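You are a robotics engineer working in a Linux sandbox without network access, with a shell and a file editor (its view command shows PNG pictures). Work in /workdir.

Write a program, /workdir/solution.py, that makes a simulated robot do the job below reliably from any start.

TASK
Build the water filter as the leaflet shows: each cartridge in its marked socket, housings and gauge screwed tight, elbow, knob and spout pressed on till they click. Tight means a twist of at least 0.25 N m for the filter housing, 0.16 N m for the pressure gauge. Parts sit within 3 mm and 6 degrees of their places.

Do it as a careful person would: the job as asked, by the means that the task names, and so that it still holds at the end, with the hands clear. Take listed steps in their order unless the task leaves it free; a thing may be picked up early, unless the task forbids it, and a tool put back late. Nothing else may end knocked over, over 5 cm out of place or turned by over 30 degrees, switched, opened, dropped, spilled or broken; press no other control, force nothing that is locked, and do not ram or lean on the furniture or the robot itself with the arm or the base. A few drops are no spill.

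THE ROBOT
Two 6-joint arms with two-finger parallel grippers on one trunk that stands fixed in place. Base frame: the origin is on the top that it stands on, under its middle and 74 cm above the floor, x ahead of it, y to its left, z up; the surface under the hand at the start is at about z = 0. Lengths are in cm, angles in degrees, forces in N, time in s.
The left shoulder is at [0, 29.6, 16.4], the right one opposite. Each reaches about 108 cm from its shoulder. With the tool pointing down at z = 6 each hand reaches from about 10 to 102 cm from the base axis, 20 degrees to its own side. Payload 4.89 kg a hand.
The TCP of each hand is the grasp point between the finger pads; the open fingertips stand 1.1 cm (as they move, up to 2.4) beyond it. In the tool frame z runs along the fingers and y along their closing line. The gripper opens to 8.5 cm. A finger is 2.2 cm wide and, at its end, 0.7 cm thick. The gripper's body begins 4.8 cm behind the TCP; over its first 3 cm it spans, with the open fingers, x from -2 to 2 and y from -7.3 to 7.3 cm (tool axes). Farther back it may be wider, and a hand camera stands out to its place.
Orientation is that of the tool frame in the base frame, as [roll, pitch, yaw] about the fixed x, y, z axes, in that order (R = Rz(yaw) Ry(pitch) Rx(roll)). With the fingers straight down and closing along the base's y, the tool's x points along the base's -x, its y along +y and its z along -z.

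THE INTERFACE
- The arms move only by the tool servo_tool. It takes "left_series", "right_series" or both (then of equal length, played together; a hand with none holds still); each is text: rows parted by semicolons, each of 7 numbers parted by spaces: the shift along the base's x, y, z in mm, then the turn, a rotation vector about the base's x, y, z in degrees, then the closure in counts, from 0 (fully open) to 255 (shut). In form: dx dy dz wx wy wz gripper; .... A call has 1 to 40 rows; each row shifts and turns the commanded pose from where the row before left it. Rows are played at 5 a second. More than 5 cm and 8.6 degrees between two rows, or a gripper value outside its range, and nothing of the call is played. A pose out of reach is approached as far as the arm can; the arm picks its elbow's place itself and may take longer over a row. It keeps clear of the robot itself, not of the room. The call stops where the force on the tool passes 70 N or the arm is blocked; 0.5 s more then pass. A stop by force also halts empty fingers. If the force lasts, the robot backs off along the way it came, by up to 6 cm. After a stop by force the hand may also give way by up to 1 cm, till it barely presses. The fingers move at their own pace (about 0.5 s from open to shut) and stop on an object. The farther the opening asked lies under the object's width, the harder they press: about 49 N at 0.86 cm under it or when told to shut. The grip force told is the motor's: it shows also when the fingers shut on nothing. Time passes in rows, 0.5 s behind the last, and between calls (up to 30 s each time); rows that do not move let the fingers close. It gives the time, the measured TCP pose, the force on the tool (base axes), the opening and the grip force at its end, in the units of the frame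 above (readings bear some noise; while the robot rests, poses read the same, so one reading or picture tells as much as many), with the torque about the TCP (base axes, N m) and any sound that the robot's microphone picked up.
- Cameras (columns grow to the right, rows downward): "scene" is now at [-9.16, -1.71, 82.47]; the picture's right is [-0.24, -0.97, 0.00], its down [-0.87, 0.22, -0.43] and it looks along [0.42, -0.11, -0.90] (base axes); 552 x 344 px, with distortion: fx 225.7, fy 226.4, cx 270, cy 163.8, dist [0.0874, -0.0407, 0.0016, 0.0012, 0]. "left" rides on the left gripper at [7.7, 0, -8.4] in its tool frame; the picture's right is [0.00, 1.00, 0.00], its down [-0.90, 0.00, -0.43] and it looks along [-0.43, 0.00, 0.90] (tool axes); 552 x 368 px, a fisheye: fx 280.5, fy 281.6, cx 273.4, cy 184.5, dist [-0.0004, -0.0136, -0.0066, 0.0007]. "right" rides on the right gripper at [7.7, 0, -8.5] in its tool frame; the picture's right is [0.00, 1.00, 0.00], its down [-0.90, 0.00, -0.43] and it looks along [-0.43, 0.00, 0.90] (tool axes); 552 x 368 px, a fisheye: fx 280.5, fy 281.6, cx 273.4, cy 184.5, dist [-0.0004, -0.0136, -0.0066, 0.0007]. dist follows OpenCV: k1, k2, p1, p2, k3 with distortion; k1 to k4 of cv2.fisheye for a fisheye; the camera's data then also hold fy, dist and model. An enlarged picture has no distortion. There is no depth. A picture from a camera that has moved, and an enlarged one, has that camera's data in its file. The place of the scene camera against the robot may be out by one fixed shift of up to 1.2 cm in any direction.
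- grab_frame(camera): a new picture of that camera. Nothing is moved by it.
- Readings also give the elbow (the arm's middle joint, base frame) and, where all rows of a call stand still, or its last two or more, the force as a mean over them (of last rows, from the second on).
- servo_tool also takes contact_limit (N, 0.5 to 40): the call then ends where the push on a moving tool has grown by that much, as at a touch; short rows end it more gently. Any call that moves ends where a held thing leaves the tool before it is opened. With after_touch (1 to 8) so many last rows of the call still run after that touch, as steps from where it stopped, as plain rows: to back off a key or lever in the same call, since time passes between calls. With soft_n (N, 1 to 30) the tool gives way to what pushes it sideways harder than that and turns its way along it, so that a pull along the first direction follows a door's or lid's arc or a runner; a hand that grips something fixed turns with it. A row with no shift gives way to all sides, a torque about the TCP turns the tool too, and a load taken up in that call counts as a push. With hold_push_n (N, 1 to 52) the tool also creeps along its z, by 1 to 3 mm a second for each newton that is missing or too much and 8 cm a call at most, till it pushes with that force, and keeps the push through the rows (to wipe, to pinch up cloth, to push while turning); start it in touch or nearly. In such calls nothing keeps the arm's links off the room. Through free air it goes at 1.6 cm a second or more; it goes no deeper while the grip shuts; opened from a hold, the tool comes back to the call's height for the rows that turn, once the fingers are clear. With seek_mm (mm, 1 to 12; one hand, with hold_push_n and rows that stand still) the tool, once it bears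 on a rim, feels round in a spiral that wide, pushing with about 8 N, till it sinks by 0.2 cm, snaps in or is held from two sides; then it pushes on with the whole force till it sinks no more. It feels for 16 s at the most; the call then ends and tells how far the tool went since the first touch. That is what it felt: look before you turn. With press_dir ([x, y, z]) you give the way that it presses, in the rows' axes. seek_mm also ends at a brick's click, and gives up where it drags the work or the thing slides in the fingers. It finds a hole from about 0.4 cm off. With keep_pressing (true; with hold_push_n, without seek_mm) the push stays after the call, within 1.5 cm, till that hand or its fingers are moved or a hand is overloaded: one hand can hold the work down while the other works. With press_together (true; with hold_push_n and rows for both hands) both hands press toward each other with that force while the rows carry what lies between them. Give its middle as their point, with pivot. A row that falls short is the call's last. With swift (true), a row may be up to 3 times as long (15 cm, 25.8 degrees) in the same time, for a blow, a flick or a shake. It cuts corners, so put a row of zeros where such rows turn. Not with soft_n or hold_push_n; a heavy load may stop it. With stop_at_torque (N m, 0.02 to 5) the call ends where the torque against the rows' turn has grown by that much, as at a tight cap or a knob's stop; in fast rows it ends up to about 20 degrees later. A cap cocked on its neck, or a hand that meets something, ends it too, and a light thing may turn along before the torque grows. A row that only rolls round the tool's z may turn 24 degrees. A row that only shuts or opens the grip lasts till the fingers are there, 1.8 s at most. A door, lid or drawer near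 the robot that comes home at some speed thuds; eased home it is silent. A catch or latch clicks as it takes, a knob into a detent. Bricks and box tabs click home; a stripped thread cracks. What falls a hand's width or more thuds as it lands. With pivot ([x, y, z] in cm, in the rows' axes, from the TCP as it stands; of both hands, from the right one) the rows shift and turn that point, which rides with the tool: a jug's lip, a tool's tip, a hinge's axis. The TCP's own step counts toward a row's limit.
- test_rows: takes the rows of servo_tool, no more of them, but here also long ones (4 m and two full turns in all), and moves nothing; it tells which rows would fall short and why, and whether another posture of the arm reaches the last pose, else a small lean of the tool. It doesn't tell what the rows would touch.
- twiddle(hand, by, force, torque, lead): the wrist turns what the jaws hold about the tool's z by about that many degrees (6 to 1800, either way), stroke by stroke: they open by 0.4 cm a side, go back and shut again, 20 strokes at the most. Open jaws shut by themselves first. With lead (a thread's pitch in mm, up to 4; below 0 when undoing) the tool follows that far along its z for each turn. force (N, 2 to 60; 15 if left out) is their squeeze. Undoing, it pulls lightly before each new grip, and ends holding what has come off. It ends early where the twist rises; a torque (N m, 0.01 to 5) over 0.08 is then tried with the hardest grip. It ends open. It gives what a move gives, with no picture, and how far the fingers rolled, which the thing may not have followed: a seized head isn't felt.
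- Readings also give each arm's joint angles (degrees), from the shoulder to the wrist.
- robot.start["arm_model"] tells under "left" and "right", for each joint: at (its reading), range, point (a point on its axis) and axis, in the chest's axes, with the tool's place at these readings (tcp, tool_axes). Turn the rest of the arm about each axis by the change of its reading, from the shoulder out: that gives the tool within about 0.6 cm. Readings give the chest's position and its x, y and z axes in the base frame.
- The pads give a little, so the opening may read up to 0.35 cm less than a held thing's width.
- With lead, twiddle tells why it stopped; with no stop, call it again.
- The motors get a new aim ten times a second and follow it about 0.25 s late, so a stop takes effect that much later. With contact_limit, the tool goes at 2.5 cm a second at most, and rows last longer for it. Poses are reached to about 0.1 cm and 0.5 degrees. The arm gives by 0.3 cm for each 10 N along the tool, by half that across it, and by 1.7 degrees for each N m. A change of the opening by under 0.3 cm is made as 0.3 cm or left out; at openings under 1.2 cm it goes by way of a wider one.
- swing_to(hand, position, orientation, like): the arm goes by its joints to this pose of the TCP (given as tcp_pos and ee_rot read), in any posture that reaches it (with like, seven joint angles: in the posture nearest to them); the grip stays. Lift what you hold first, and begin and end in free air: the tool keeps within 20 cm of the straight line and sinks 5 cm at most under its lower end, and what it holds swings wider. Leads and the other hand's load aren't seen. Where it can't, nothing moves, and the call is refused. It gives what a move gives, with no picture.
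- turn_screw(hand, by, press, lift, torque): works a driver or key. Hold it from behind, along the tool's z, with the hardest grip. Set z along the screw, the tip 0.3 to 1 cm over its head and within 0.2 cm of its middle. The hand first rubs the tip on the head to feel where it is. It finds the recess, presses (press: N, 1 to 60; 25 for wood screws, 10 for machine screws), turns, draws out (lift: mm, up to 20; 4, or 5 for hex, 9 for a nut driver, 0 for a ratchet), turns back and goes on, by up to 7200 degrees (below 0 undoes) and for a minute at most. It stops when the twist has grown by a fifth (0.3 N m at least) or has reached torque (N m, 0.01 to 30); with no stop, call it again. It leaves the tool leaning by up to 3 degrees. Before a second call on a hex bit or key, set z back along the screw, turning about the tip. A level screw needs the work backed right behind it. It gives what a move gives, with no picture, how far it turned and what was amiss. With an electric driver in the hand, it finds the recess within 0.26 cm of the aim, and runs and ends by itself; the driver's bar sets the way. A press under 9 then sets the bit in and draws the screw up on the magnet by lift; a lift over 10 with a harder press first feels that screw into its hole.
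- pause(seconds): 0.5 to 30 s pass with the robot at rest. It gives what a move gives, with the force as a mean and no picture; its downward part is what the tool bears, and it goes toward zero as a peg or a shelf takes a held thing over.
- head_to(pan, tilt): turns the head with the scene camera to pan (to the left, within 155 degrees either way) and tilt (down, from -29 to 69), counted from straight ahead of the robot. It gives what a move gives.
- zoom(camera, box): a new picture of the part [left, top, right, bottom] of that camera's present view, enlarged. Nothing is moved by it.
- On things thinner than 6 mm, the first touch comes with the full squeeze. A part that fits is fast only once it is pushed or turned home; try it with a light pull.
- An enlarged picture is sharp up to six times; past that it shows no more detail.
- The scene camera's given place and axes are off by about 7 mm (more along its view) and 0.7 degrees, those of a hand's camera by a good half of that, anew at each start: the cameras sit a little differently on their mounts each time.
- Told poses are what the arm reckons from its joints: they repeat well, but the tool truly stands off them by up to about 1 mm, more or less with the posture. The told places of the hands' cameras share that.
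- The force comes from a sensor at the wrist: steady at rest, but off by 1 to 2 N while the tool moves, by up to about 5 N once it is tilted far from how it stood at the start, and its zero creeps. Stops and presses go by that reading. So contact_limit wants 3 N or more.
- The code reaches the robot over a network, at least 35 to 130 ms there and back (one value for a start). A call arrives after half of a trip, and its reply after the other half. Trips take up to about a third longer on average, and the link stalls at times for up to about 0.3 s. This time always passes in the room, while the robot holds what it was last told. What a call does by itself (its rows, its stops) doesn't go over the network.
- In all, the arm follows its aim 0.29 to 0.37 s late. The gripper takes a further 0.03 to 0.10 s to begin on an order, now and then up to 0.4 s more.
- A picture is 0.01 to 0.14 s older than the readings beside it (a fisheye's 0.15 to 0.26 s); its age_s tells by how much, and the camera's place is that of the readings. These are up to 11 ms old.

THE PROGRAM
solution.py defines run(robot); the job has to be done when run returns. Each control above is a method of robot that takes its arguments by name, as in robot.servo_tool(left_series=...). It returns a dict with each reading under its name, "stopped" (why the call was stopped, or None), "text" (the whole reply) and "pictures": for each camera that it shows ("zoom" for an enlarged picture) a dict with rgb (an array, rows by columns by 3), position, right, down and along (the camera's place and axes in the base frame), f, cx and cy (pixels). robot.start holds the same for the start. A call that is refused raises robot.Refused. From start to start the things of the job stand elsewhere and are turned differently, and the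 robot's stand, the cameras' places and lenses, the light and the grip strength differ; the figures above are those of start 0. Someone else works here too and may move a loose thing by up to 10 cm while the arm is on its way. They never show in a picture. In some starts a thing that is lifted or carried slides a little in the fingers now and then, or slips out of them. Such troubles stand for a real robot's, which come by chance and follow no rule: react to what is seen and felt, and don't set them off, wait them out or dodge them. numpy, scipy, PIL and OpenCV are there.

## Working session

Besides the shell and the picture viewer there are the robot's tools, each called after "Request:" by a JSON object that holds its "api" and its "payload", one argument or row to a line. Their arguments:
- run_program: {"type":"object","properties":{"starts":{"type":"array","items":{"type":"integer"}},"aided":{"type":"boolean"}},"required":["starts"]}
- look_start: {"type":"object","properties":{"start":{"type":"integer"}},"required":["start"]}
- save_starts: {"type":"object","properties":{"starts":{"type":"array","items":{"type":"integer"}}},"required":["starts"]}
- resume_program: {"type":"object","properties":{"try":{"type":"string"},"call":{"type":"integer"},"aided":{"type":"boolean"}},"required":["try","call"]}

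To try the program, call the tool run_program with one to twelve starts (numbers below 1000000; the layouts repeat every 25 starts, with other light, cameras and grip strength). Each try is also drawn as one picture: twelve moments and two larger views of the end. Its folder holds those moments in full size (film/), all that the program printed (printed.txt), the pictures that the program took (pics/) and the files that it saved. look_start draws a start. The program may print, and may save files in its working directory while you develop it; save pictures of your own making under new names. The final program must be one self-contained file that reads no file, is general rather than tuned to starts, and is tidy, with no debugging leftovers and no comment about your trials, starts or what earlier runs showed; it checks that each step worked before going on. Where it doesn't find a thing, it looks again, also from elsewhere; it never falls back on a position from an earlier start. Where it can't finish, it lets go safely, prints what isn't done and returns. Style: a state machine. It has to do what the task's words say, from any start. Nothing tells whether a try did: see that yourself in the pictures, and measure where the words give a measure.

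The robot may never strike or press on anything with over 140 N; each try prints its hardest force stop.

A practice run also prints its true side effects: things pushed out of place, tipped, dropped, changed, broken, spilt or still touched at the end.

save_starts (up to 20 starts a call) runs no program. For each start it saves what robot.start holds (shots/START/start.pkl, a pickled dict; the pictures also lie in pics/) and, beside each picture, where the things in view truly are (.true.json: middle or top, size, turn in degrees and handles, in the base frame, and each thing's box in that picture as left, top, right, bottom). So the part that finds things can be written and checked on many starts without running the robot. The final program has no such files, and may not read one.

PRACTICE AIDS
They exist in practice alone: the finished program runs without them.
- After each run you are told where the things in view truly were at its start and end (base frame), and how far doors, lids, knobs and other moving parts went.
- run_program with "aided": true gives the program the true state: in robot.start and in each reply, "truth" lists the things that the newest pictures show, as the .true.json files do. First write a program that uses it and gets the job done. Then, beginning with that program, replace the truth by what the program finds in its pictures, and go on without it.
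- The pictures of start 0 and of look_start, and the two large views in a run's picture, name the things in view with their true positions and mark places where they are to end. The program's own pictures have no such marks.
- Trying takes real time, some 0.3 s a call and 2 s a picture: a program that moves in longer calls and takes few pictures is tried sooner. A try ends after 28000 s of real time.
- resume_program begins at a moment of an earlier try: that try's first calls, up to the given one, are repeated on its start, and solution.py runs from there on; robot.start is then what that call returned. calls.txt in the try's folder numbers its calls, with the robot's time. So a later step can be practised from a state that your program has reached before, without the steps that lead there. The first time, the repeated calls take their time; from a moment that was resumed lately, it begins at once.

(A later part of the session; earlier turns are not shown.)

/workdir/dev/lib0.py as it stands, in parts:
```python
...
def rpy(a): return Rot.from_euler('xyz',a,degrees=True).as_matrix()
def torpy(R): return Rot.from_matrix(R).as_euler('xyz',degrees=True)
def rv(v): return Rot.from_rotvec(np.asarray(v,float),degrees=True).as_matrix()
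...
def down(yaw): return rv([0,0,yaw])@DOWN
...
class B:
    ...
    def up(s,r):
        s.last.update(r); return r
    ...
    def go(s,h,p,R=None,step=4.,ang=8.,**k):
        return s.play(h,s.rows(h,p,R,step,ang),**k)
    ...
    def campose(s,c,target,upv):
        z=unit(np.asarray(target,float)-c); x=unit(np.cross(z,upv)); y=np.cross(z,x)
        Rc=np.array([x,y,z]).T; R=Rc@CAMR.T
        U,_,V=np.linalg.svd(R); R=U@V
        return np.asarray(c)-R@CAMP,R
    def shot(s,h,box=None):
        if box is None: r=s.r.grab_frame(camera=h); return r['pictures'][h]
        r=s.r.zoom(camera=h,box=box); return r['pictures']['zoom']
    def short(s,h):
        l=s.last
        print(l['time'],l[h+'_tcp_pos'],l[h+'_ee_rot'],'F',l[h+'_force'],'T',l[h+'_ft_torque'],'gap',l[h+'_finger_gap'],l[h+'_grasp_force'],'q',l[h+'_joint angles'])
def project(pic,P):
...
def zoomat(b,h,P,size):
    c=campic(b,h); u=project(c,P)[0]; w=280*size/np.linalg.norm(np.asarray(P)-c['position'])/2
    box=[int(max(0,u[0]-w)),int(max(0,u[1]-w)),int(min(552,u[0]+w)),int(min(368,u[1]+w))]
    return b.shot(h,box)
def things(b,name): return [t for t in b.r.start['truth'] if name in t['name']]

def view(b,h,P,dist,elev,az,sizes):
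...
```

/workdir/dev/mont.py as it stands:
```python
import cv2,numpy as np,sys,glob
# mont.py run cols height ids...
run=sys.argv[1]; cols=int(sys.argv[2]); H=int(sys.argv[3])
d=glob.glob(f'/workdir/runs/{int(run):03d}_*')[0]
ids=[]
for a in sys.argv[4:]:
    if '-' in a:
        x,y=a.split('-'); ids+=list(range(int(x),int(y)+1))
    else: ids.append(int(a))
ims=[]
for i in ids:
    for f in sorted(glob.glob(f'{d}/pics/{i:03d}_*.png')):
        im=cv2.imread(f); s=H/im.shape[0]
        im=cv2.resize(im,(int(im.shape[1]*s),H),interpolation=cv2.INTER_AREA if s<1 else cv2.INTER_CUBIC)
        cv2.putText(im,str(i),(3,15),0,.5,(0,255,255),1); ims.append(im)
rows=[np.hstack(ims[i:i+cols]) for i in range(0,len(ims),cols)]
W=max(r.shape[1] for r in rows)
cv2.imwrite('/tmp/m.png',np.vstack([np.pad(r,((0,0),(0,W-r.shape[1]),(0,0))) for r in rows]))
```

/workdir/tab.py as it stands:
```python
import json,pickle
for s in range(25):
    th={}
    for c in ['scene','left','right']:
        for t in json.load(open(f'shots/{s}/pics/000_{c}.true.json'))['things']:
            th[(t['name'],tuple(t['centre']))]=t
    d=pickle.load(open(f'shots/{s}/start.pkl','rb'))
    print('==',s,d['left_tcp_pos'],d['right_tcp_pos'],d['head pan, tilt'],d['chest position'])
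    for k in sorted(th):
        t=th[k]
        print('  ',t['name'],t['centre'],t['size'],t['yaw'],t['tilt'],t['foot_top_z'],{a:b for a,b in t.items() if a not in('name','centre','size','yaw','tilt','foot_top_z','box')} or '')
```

Request:
{"api": "run_program", "payload": {
  "starts": [20],
  "aided": true
}}

```text
start 20: the program ran to its end; ended at 27 s after 26 calls; force stops 0; side effects: none; picture: runs/007_start20/film.png
truly, at the start (base frame, cm): filter base middle [29.5, -6.9, 2.7], turned 5.0 degrees; rubber gasket middle [25.5, 32.9, 1.8], turned -70.0 degrees; sediment cartridge middle [43.0, 8.0, 5.0], turned 179.0 degrees; rubber gasket middle [28.4, 24.9, 1.8], turned -70.0 degrees; carbon cartridge middle [39.8, 24.8, 5.0], turned -118.0 degrees; rubber gasket middle [31.4, 17.0, 1.8], turned -70.0 degrees; mineral cartridge middle [12.5, 21.3, 5.0], turned -159.0 degrees; mesh strainer middle [48.2, -4.6, 1.3], turned 106.0 degrees; filter housing middle [11.8, -27.2, 2.9], turned -77.0 degrees; filter housing middle [25.0, -61.3, 2.9], turned -80.0 degrees; filter housing middle [55.9, -41.0, 2.9], turned -147.0 degrees; inlet elbow middle [50.3, -16.2, 0.9], turned 173.0 degrees; pressure gauge middle [41.3, -26.3, 1.5], turned -41.0 degrees; tap knob middle [42.3, -51.6, 1.4], turned 76.0 degrees; swan-neck spout middle [33.8, -36.8, 0.7], turned 150.0 degrees; water filter leaflet middle [68.1, -3.3, 13.3], turned -81.0 degrees
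truly, at the end (base frame, cm): filter base middle [29.5, -6.9, 2.7], turned 5.0 degrees; rubber gasket middle [25.5, 32.9, 1.8], turned -70.0 degrees; sediment cartridge middle [43.0, 8.0, 5.0], turned 179.0 degrees; rubber gasket middle [28.4, 24.9, 1.8], turned -70.0 degrees; carbon cartridge middle [39.8, 24.8, 5.0], turned -118.0 degrees; rubber gasket middle [31.4, 17.0, 1.8], turned -70.0 degrees; mineral cartridge middle [12.5, 21.3, 5.0], turned -159.0 degrees; mesh strainer middle [48.2, -4.6, 1.3], turned 106.0 degrees; filter housing middle [11.8, -27.2, 2.9], turned -77.0 degrees; filter housing middle [25.0, -61.3, 2.9], turned -80.0 degrees; filter housing middle [55.9, -41.0, 2.9], turned -147.0 degrees; inlet elbow middle [50.3, -16.2, 0.9], turned 173.0 degrees; pressure gauge middle [41.3, -26.3, 1.5], turned -41.0 degrees; tap knob middle [42.3, -51.6, 1.4], turned 76.0 degrees; swan-neck spout middle [33.8, -36.8, 0.7], turned 150.0 degrees; gasket rest middle [28.4, 24.9, 0.8], turned -70.0 degrees
2.3 [51.49, -4.58, 14.34] [-179.8, -25.6, -179.9] F [0.8, -0.2, 2.2] T [0.03, -0.01, 0.08] gap 8.52 0.0 q [22.4, 28.3, 0.0, 82.0, 86.3, 80.8, 20.2]
  >> ['right hand out of reach, approached as far as the arm can: row 1 (row 1: the arm would meet the other arm; short by 0.9 cm and 4.0 degrees)']
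3.2 [50.86, -4.63, 14.36] [179.8, -22.6, -179.8] F [0.8, 0.0, 1.1] T [0.0, 0.06, 0.06] gap 8.52 0.0 q [22.8, 25.9, 0.0, 85.6, 90.5, 81.3, 21.0]
6.5 [48.25, -11.52, 12.91] [-180.0, 19.3, -90.3] F [-0.7, 1.4, -1.0] T [-0.15, -0.07, -0.03] gap 8.52 0.1 q [11.8, 6.3, 0.0, 120.8, 131.2, 71.1, -77.2]
  >> ["right hand out of reach, approached as far as the arm can: row 8 (row 8: the arm would meet the robot's body; short by 2.8 cm and 8.0 degrees)"]
8.9 [36.78, -27.65, 10.68] [-179.3, 28.6, -142.0] F [-0.6, 1.3, -1.7] T [-0.1, -0.18, -0.15] gap 8.52 0.0 q [-16.9, -31.8, 0.0, 159.0, 145.3, 67.4, -51.1]
11.4 [26.34, -34.98, 20.01] [-179.8, -25.4, 179.9] F [1.3, -0.1, 1.0] T [0.02, 0.14, 0.06] gap 8.52 0.0 q [-12.2, -26.3, 0.0, 128.7, 77.5, 95.3, -10.9]
  >> ["right hand out of reach, approached as far as the arm can: row 4 (row 4: the arm would meet the robot's body; short by 0.8 cm and 4.0 degrees)"]
13.0 [22.15, -37.05, 19.56] [177.5, -11.1, -159.9] F [0.9, 0.1, 0.8] T [-0.02, 0.12, 0.03] gap 8.52 0.1 q [-23.5, -49.1, 0.0, 138.0, 79.1, 95.8, -42.9]
17.6 [31.69, 24.82, 22.82] [-179.9, -25.3, 179.8] F [-0.2, -0.7, 0.0] T [0.1, -0.06, -0.05] gap 8.52 0.0 q [5.8, -13.1, 0.0, 116.1, 77.8, 87.5, 5.1]
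20.2 [25.08, 30.92, 17.73] [-179.9, 8.7, 121.4] F [0.3, -0.2, 0.6] T [0.05, 0.04, 0.0] gap 8.52 0.0 q [-20.3, -57.3, 0.0, 144.3, 88.6, 81.4, -78.8]
22.6 [43.13, 7.63, 23.39] [-179.7, -15.9, 119.8] F [-1.4, -0.3, -0.3] T [0.01, -0.15, -0.06] gap 8.52 0.1 q [31.0, 10.3, 0.0, 93.2, 89.3, 97.4, -28.2]
24.1 [38.79, 15.43, 21.3] [-180.0, 14.9, 120.2] F [0.6, -0.3, 0.6] T [0.06, 0.05, -0.01] gap 8.52 0.0 q [14.0, -17.0, 0.0, 128.2, 121.7, 79.4, -44.9]
25.7 [39.99, 24.5, 23.36] [-179.8, -15.7, 120.2] F [-1.2, -0.7, 0.0] T [0.07, -0.16, -0.04] gap 8.52 0.0 q [14.0, -8.0, 0.0, 112.6, 93.4, 101.0, -44.7]
27.2 [35.55, 32.11, 21.11] [179.7, 14.6, 119.9] F [0.8, -0.2, 0.5] T [0.04, 0.08, -0.01] gap 8.52 0.1 q [-20.0, -36.8, 0.0, 136.2, 102.3, 75.6, -79.7]
```

```bash
cd /workdir; python3 dev/mont.py 7 4 400 5-40
```

```text
(no output)
```

View /tmp/m.png

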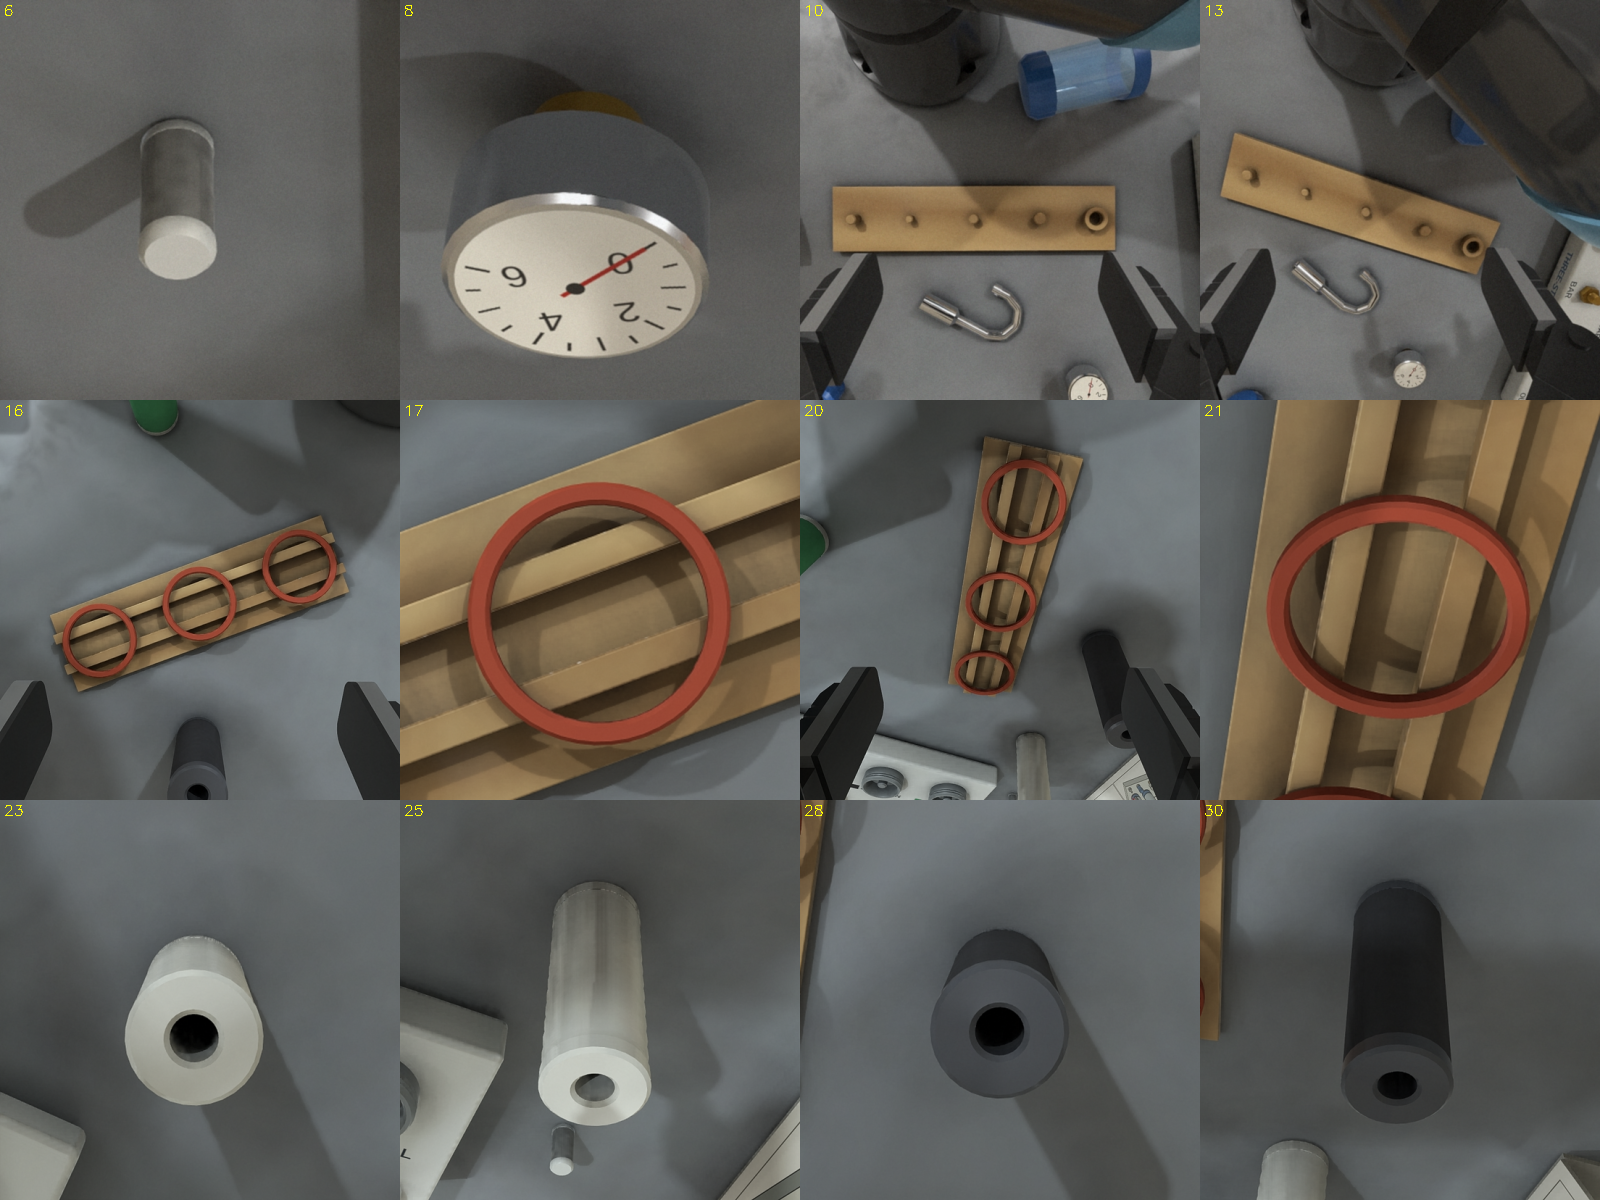

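```bash
cd /workdir
cat > dev/e3.py <<'E'
def run(robot):
    b=B(robot); out=[]
    def snap(h,P,size,tag):
        b.up(robot.pause(seconds=.6))
        z=zoomat(b,h,P,size) if size else b.shot(h)
        out.append(dict(h=h,tag=tag,pic=z,p=b.last[h+'_tcp_pos'],rot=b.last[h+'_ee_rot'],q=b.last[h+'_joint angles']))
    base=things(b,'base')[0]; c=np.array(base['centre']); Rb=rv([0,0,base['yaw']])
    b.go('left',[40,62,35],down(0))
    h='right'
    for (x,dist,el,az,size) in [(0,34,90,0,32),(-7,24,85,0,17),(7,24,85,0,17),(-7,24,60,60,17),(7,24,60,60,17),(0,30,45,60,30),(0,30,70,130,30),(-7,24,65,150,17),(7,24,65,150,17),(0,30,70,60,None),(0,30,75,-70,30),(-7,24,65,-80,17),(7,24,65,-80,17),(0,30,75,0,None)]:
        P=c+Rb@[x,0,0]
        view(b,h,P,dist,el,az,[]); snap(h,P,size,'base')
    # look at the other hand
    b.go('right',[45,-25,35],down(60))
    b.go('left',[45,20,35],down(0))
    p,R=b.campose(np.array([45,-18,42.]),[45,20,42],[0,0,-1]); b.go(h,p,R); b.short(h)
    for yaw,g in ((0,0),(90,0),(90,150),(90,255),(-90,255)):
        b.g['left']=g; b.go('left',[45,20,35],down(yaw)); b.short('left')
        snap(h,[45,20,43],30,'hand'); out[-1]['other']=(b.last['left_tcp_pos'],b.last['left_ee_rot'],b.last['left_finger_gap'])
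    p,R=b.campose(np.array([50,-18,45.]),[0,0,45],[0,0,-1]); 
    r=robot.swing_to(hand=h,position=list(p),orientation=list(torpy(R))); b.up(r); print(r['text'])
    snap(h,None,None,'pole')
    pickle.dump((out,base),open('cal.pkl','wb'))
E
cat dev/lib0.py dev/e3.py > solution.py; grep -A16 "== 4 " /tmp/tab.txt | grep base
```

```text
   filter base [35.8, -6.8, 2.7] [27.0, 14.0, 5.3] -90.0 0 [0.0, 5.3] 
```

Request:
{"api": "run_program", "payload": {
  "starts": [4],
  "aided": true
}}

```text
start 4: the program ran to its end; ended at 83 s after 64 calls; force stops 0; side effects: none; picture: runs/008_start4/film.png
truly, at the start (base frame, cm): filter base middle [35.8, -6.8, 2.7], turned -90.0 degrees; rubber gasket middle [19.1, 28.0, 1.8], turned -93.0 degrees; sediment cartridge middle [51.8, 7.9, 5.0], turned -26.0 degrees; rubber gasket middle [18.6, 19.5, 1.8], turned -93.0 degrees; carbon cartridge middle [33.5, 11.9, 5.0], turned 47.0 degrees; rubber gasket middle [18.2, 11.0, 1.8], turned -93.0 degrees; mineral cartridge middle [23.1, -1.1, 5.0], turned 93.0 degrees; mesh strainer middle [17.2, -26.1, 1.3], turned -111.0 degrees; filter housing middle [50.8, -7.3, 2.9], turned 84.0 degrees; filter housing middle [37.4, -31.4, 2.9], turned -179.0 degrees; filter housing middle [45.3, -40.5, 2.9], turned -177.0 degrees; inlet elbow middle [26.9, -44.9, 1.9], turned -97.0 degrees; pressure gauge middle [19.8, -16.3, 1.5], turned 132.0 degrees; tap knob middle [30.8, -24.1, 1.4], turned 5.0 degrees; swan-neck spout middle [8.8, -21.9, 0.7], turned -65.0 degrees; water filter leaflet middle [67.8, -5.6, 13.3], turned -88.0 degrees
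truly, at the end (base frame, cm): filter base middle [35.8, -6.8, 2.7], turned -90.0 degrees; rubber gasket middle [19.1, 28.0, 1.8], turned -93.0 degrees; sediment cartridge middle [51.8, 7.9, 5.0], turned -26.0 degrees; rubber gasket middle [18.6, 19.5, 1.8], turned -93.0 degrees; carbon cartridge middle [33.5, 11.9, 5.0], turned 47.0 degrees; rubber gasket middle [18.2, 11.0, 1.8], turned -93.0 degrees; mineral cartridge middle [23.1, -1.1, 5.0], turned 93.0 degrees; mesh strainer middle [17.2, -26.1, 1.3], turned -111.0 degrees; filter housing middle [50.8, -7.3, 2.9], turned 84.0 degrees; filter housing middle [37.4, -31.4, 2.9], turned -179.0 degrees; filter housing middle [45.3, -40.5, 2.9], turned -177.0 degrees; pressure gauge middle [19.8, -16.3, 1.5], turned 132.0 degrees; tap knob middle [30.8, -24.1, 1.4], turned 5.0 degrees; swan-neck spout middle [8.8, -21.9, 0.7], turned -65.0 degrees; water filter leaflet middle [67.8, -5.6, 13.3], turned -88.0 degrees; gasket rest middle [18.6, 19.5, 0.8], turned -93.0 degrees
118.4, 90.8, -112.7]
30.9 [37.97, -15.03, 15.98] [-179.9, -0.3, -29.8] F [0.0, 0.3, 0.5] T [-0.04, 0.02, 0.0] gap 8.51 0.1 q [21.6, -6.8, 0.0, 124.9, 118.3, 90.2, -128.6]
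35.3 [34.15, -9.81, 21.74] [-179.7, -5.6, -120.1] F [0.5, -0.3, 0.3] T [0.03, 0.08, 0.0] gap 8.51 0.0 q [32.2, -5.8, 0.0, 113.6, 103.0, 92.8, -27.5]
40.8 [35.24, -5.13, 21.91] [179.8, -10.8, 109.9] F [0.2, 0.6, 0.4] T [-0.07, -0.02, 0.04] gap 8.51 0.0 q [29.2, -5.6, 0.0, 115.6, 112.0, 79.3, 99.6]
43.5 [35.35, 2.7, 15.91] [-179.9, -0.4, 100.3] F [-0.3, -0.1, 0.3] T [0.03, -0.06, 0.01] gap 8.51 0.0 q [42.0, 9.4, 0.0, 108.3, 117.9, 89.6, 121.8]
46.4 [35.36, -11.33, 15.91] [-179.9, -0.4, 99.8] F [-0.2, 0.7, 0.7] T [-0.13, -0.02, 0.0] gap 8.51 0.0 q [27.6, -5.8, 0.0, 124.1, 118.3, 89.6, 107.8]
50.6 [34.04, -6.79, 22.0] [179.6, -10.7, -179.9] F [-0.7, -0.7, 0.1] T [0.09, -0.12, -0.01] gap 8.51 0.1 q [30.9, -1.9, 0.0, 109.0, 98.0, 84.2, 30.3]
59.8 [45.04, -7.08, 45.33] [-179.7, 64.6, -90.0] F [2.9, 3.1, 2.1] T [-0.36, 0.0, 0.43] gap 8.51 0.1 q [-0.5, -14.1, 0.0, 106.8, 92.5, 25.4, -90.4]
60.8 [45.05, 19.99, 34.96] [179.6, -0.1, -179.8] F [-1.5, 0.3, 0.1] T [-0.05, -0.2, 0.02] gap 8.51 0.0 q [12.2, -8.5, 0.0, 97.4, 88.7, 90.4, 12.4]
65.2 [45.07, 19.98, 34.94] [-180.0, 0.0, -90.0] F [-0.7, 0.2, -0.3] T [-0.05, -0.08, 0.02] gap 8.51 0.2 q [12.0, -8.6, 0.0, 97.6, 88.9, 90.0, 102.0]
68.2 [44.98, 19.98, 35.04] [-179.9, 0.0, -90.1] F [-1.2, -0.1, 0.0] T [0.02, -0.17, 0.0] gap 3.51 0.1 q [12.0, -8.8, 0.0, 97.6, 88.9, 90.0, 101.9]
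71.1 [44.98, 19.98, 35.04] [-179.9, 0.0, -90.1] F [-1.0, -0.1, -0.1] T [0.02, -0.14, 0.01] gap 0.0 36.0 q [12.0, -8.8, 0.0, 97.6, 88.9, 90.0, 101.9]
77.8 [45.0, 20.05, 35.0] [179.7, 0.2, 90.3] F [-0.8, 0.3, -0.3] T [-0.03, -0.1, 0.0] gap 0.0 36.4 q [11.9, -9.0, 0.0, 97.9, 89.2, 89.9, -77.8]
time: 81.6
left_tcp_pos: [45.0, 20.06, 35.0]
left_ee_rot: [179.7, 0.2, 90.4]
left_force: [-0.6, 0.1, -0.2]
left_ft_torque: [-0.02, -0.08, 0.01]
left_finger_gap: 0.0
left_grasp_force: 36.3
left_joint angles: [11.9, -9.0, 0.0, 97.9, 89.2, 89.9, -77.7]
left_elbow: [-0.7, 42.7, 58.4]
right_tcp_pos: [39.67, -14.27, 48.3]
right_ee_rot: [-179.3, 64.4, -19.0]
right_force: [-2.1, 0.4, 1.1]
right_ft_torque: [-0.04, -0.31, 0.02]
right_finger_gap: 8.51
right_grasp_force: 0.2
right_joint angles: [7.2, 19.2, 0.0, 54.4, 11.9, 65.9, -167.9]
right_elbow: [19.79, -39.59, 56.5]
chest position: [0.0, -0.0, 16.4]
chest axes: [[1.0, 0.0001, 0.0], [-0.0001, 1.0, 0.0], [0.0, 0.0, 1.0]]
head pan, tilt: [-0.9, 65.2]
```

```bash
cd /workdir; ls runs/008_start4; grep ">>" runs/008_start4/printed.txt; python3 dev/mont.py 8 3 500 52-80
```

```text
cal.pkl
calls.txt
film
film.png
pics
printed.txt
solution.py
```

View /tmp/m.png

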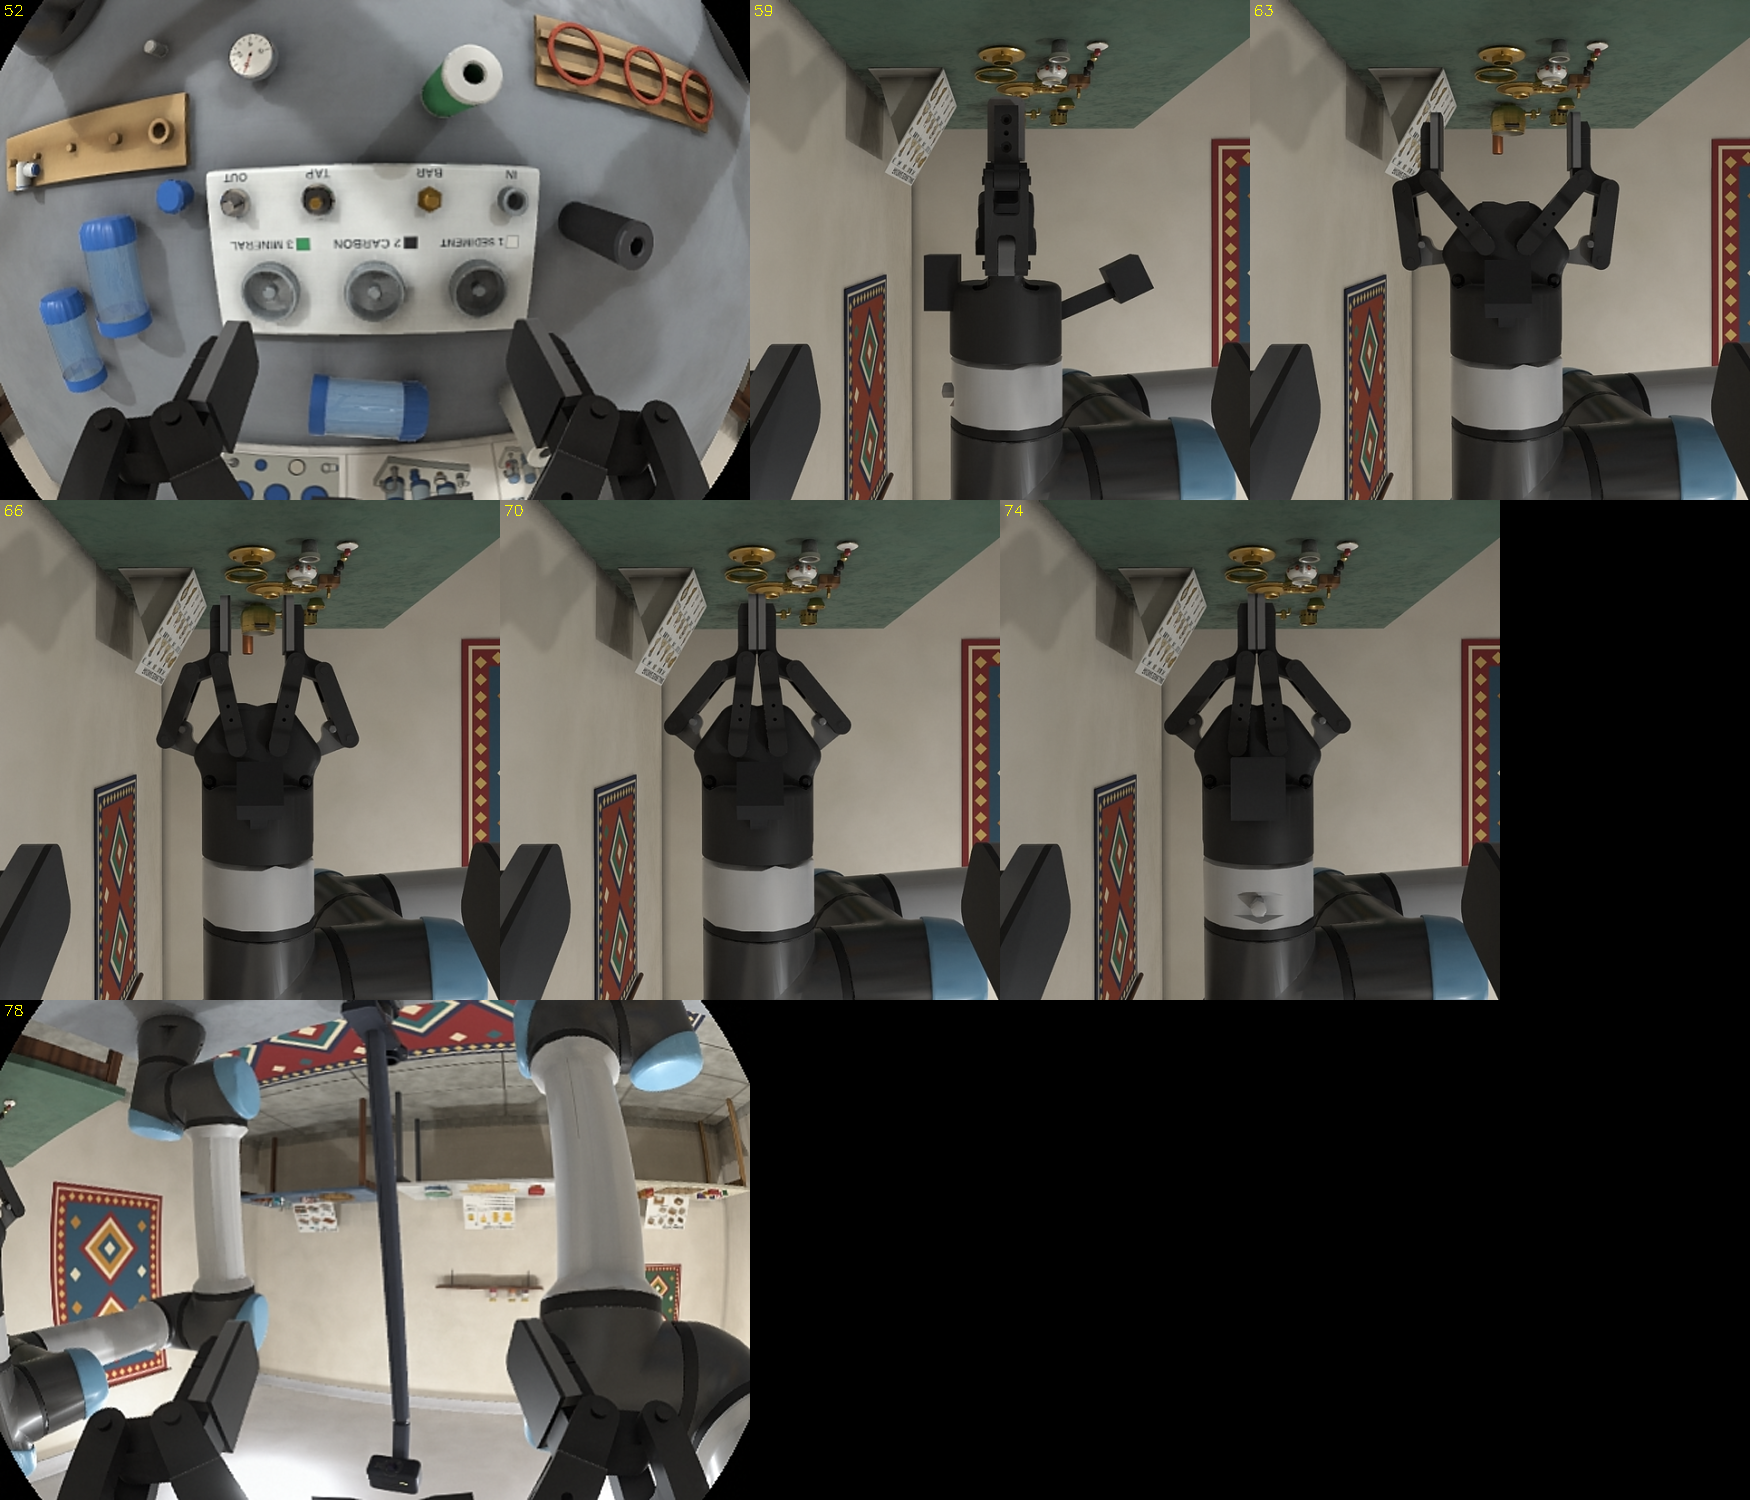

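```bash
cd /workdir; cat > dev/grid.py <<'E'
exec(open('dev/lib0.py').read())
out,base=pickle.load(open('runs/008_start4/cal.pkl','rb'))
H=[o for o in out if o['tag']=='hand']; ims=[]
for o,ax in zip(H[:4],(0,1,1,1)):
    p=np.array(o['other'][0]); R=rpy(o['other'][1])
    S=30; u,v=np.meshgrid(np.arange(-10*S,11*S)/S*(1 if ax==0 else .8),np.arange(-16*S,4*S)/S)
    u,v=np.meshgrid(np.arange(-8*S,(11 if ax==0 else 8)*S)/S,np.arange(-16*S,4*S)/S)
    P=p+u.reshape(-1,1)*R[:,ax]+v.reshape(-1,1)*R[:,2]
    uv=project(o['pic'],P).astype(np.float32).reshape(*u.shape,2)
    im=cv2.remap((255*(o['pic']['rgb'][...,::-1]/255.)**.6).astype(np.uint8),uv[...,0],uv[...,1],cv2.INTER_CUBIC)
    for k in range(-8,11):
        x=(k+8)*S
        if x<im.shape[1]:
            im[:,x]=im[:,x]//2+np.array([0,127,127] if k%5==0 else [0,90,0],np.uint8); cv2.putText(im,str(k),(x+1,12),0,.35,(0,0,255),1)
    for k in range(-16,4):
        y=(k+16)*S; im[y]=im[y]//2+np.array([0,127,127] if k%5==0 else [0,90,0],np.uint8); cv2.putText(im,str(k),(0,y+10),0,.35,(0,0,255),1)
    ims.append(im)
cv2.imwrite('/tmp/m.png',np.hstack(ims))
E
python3 dev/grid.py
```

```text
(no output)
```

View /tmp/m.png

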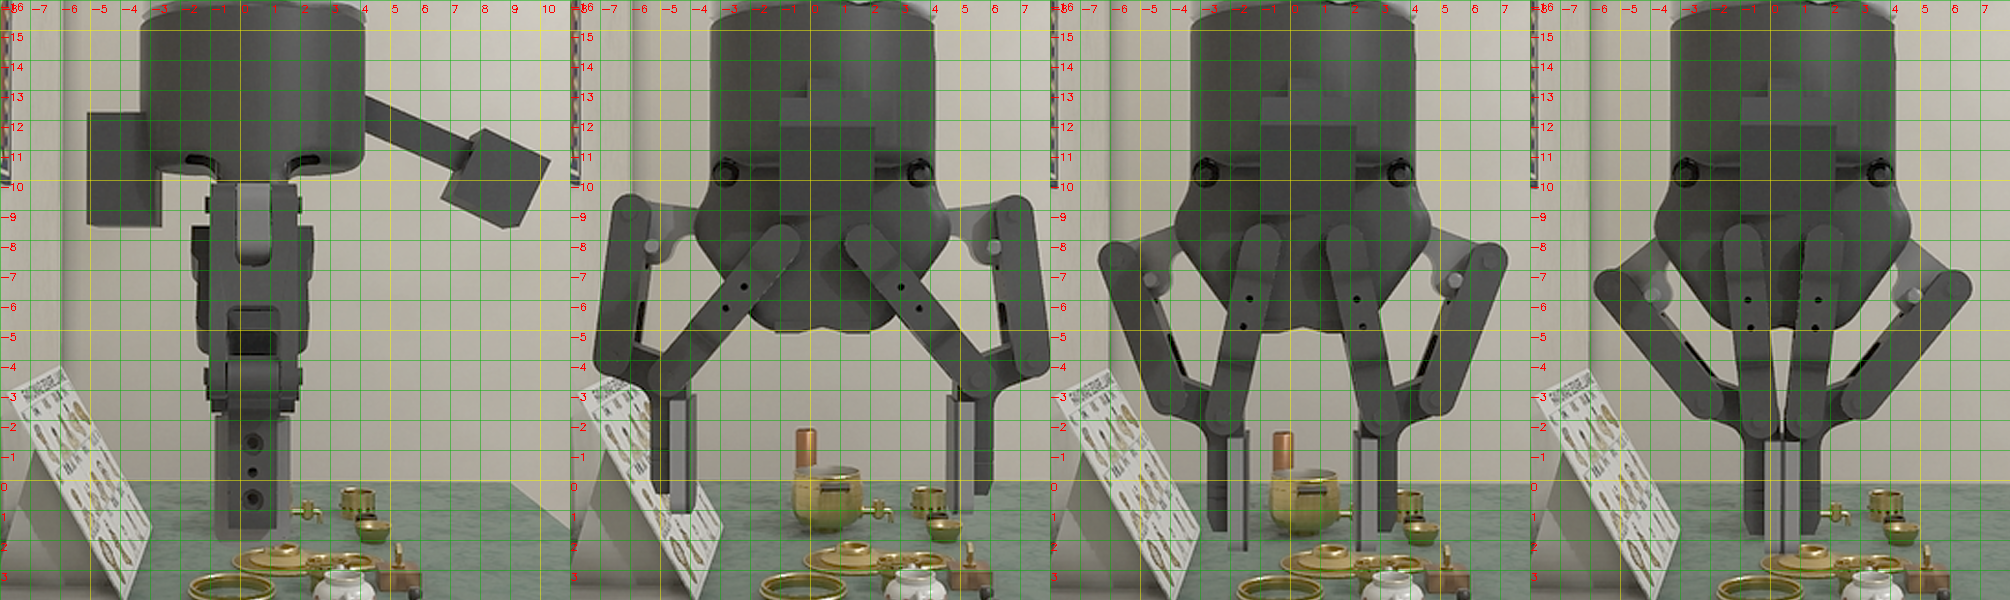

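```bash
cd /workdir
cat > dev/rect.py <<'E'
exec(open('dev/lib0.py').read())
out,base=pickle.load(open('runs/008_start4/cal.pkl','rb'))
H=[o for o in out if o['tag']=='base']; ims=[]
c=np.array(base['centre']); c[2]=0; Rb=rv([0,0,base['yaw']])
import sys
h=float(sys.argv[1])
for i in map(int,sys.argv[2:]):
    o=H[i]
    S=30; u,v=np.meshgrid(np.arange(-14*S,14*S)/S,np.arange(8*S,-8*S,-1)/S)
    P=c+u.reshape(-1,1)*Rb[:,0]+v.reshape(-1,1)*Rb[:,1]+[0,0,h]
    uv=project(o['pic'],P).astype(np.float32).reshape(*u.shape,2)
    im=cv2.remap(o['pic']['rgb'][...,::-1].copy(),uv[...,0],uv[...,1],cv2.INTER_CUBIC)
    for k in range(-14,14):
        x=(k+14)*S; im[::3,x]=(0,255,255) if k%5==0 else (0,160,0); cv2.putText(im,str(k),(x+1,12),0,.35,(0,0,255),1)
    for k in range(-7,9):
        y=(8-k)*S; im[y,::3]=(0,255,255) if k%5==0 else (0,160,0); cv2.putText(im,str(k),(0,y+10),0,.35,(0,0,255),1)
    ims.append(im)
cv2.imwrite('/tmp/m.png',np.vstack([np.hstack(ims[:2]),np.hstack(ims[2:])]))
E
python3 dev/rect.py 2.4 0 5 6 10
```

```text
(no output)
```

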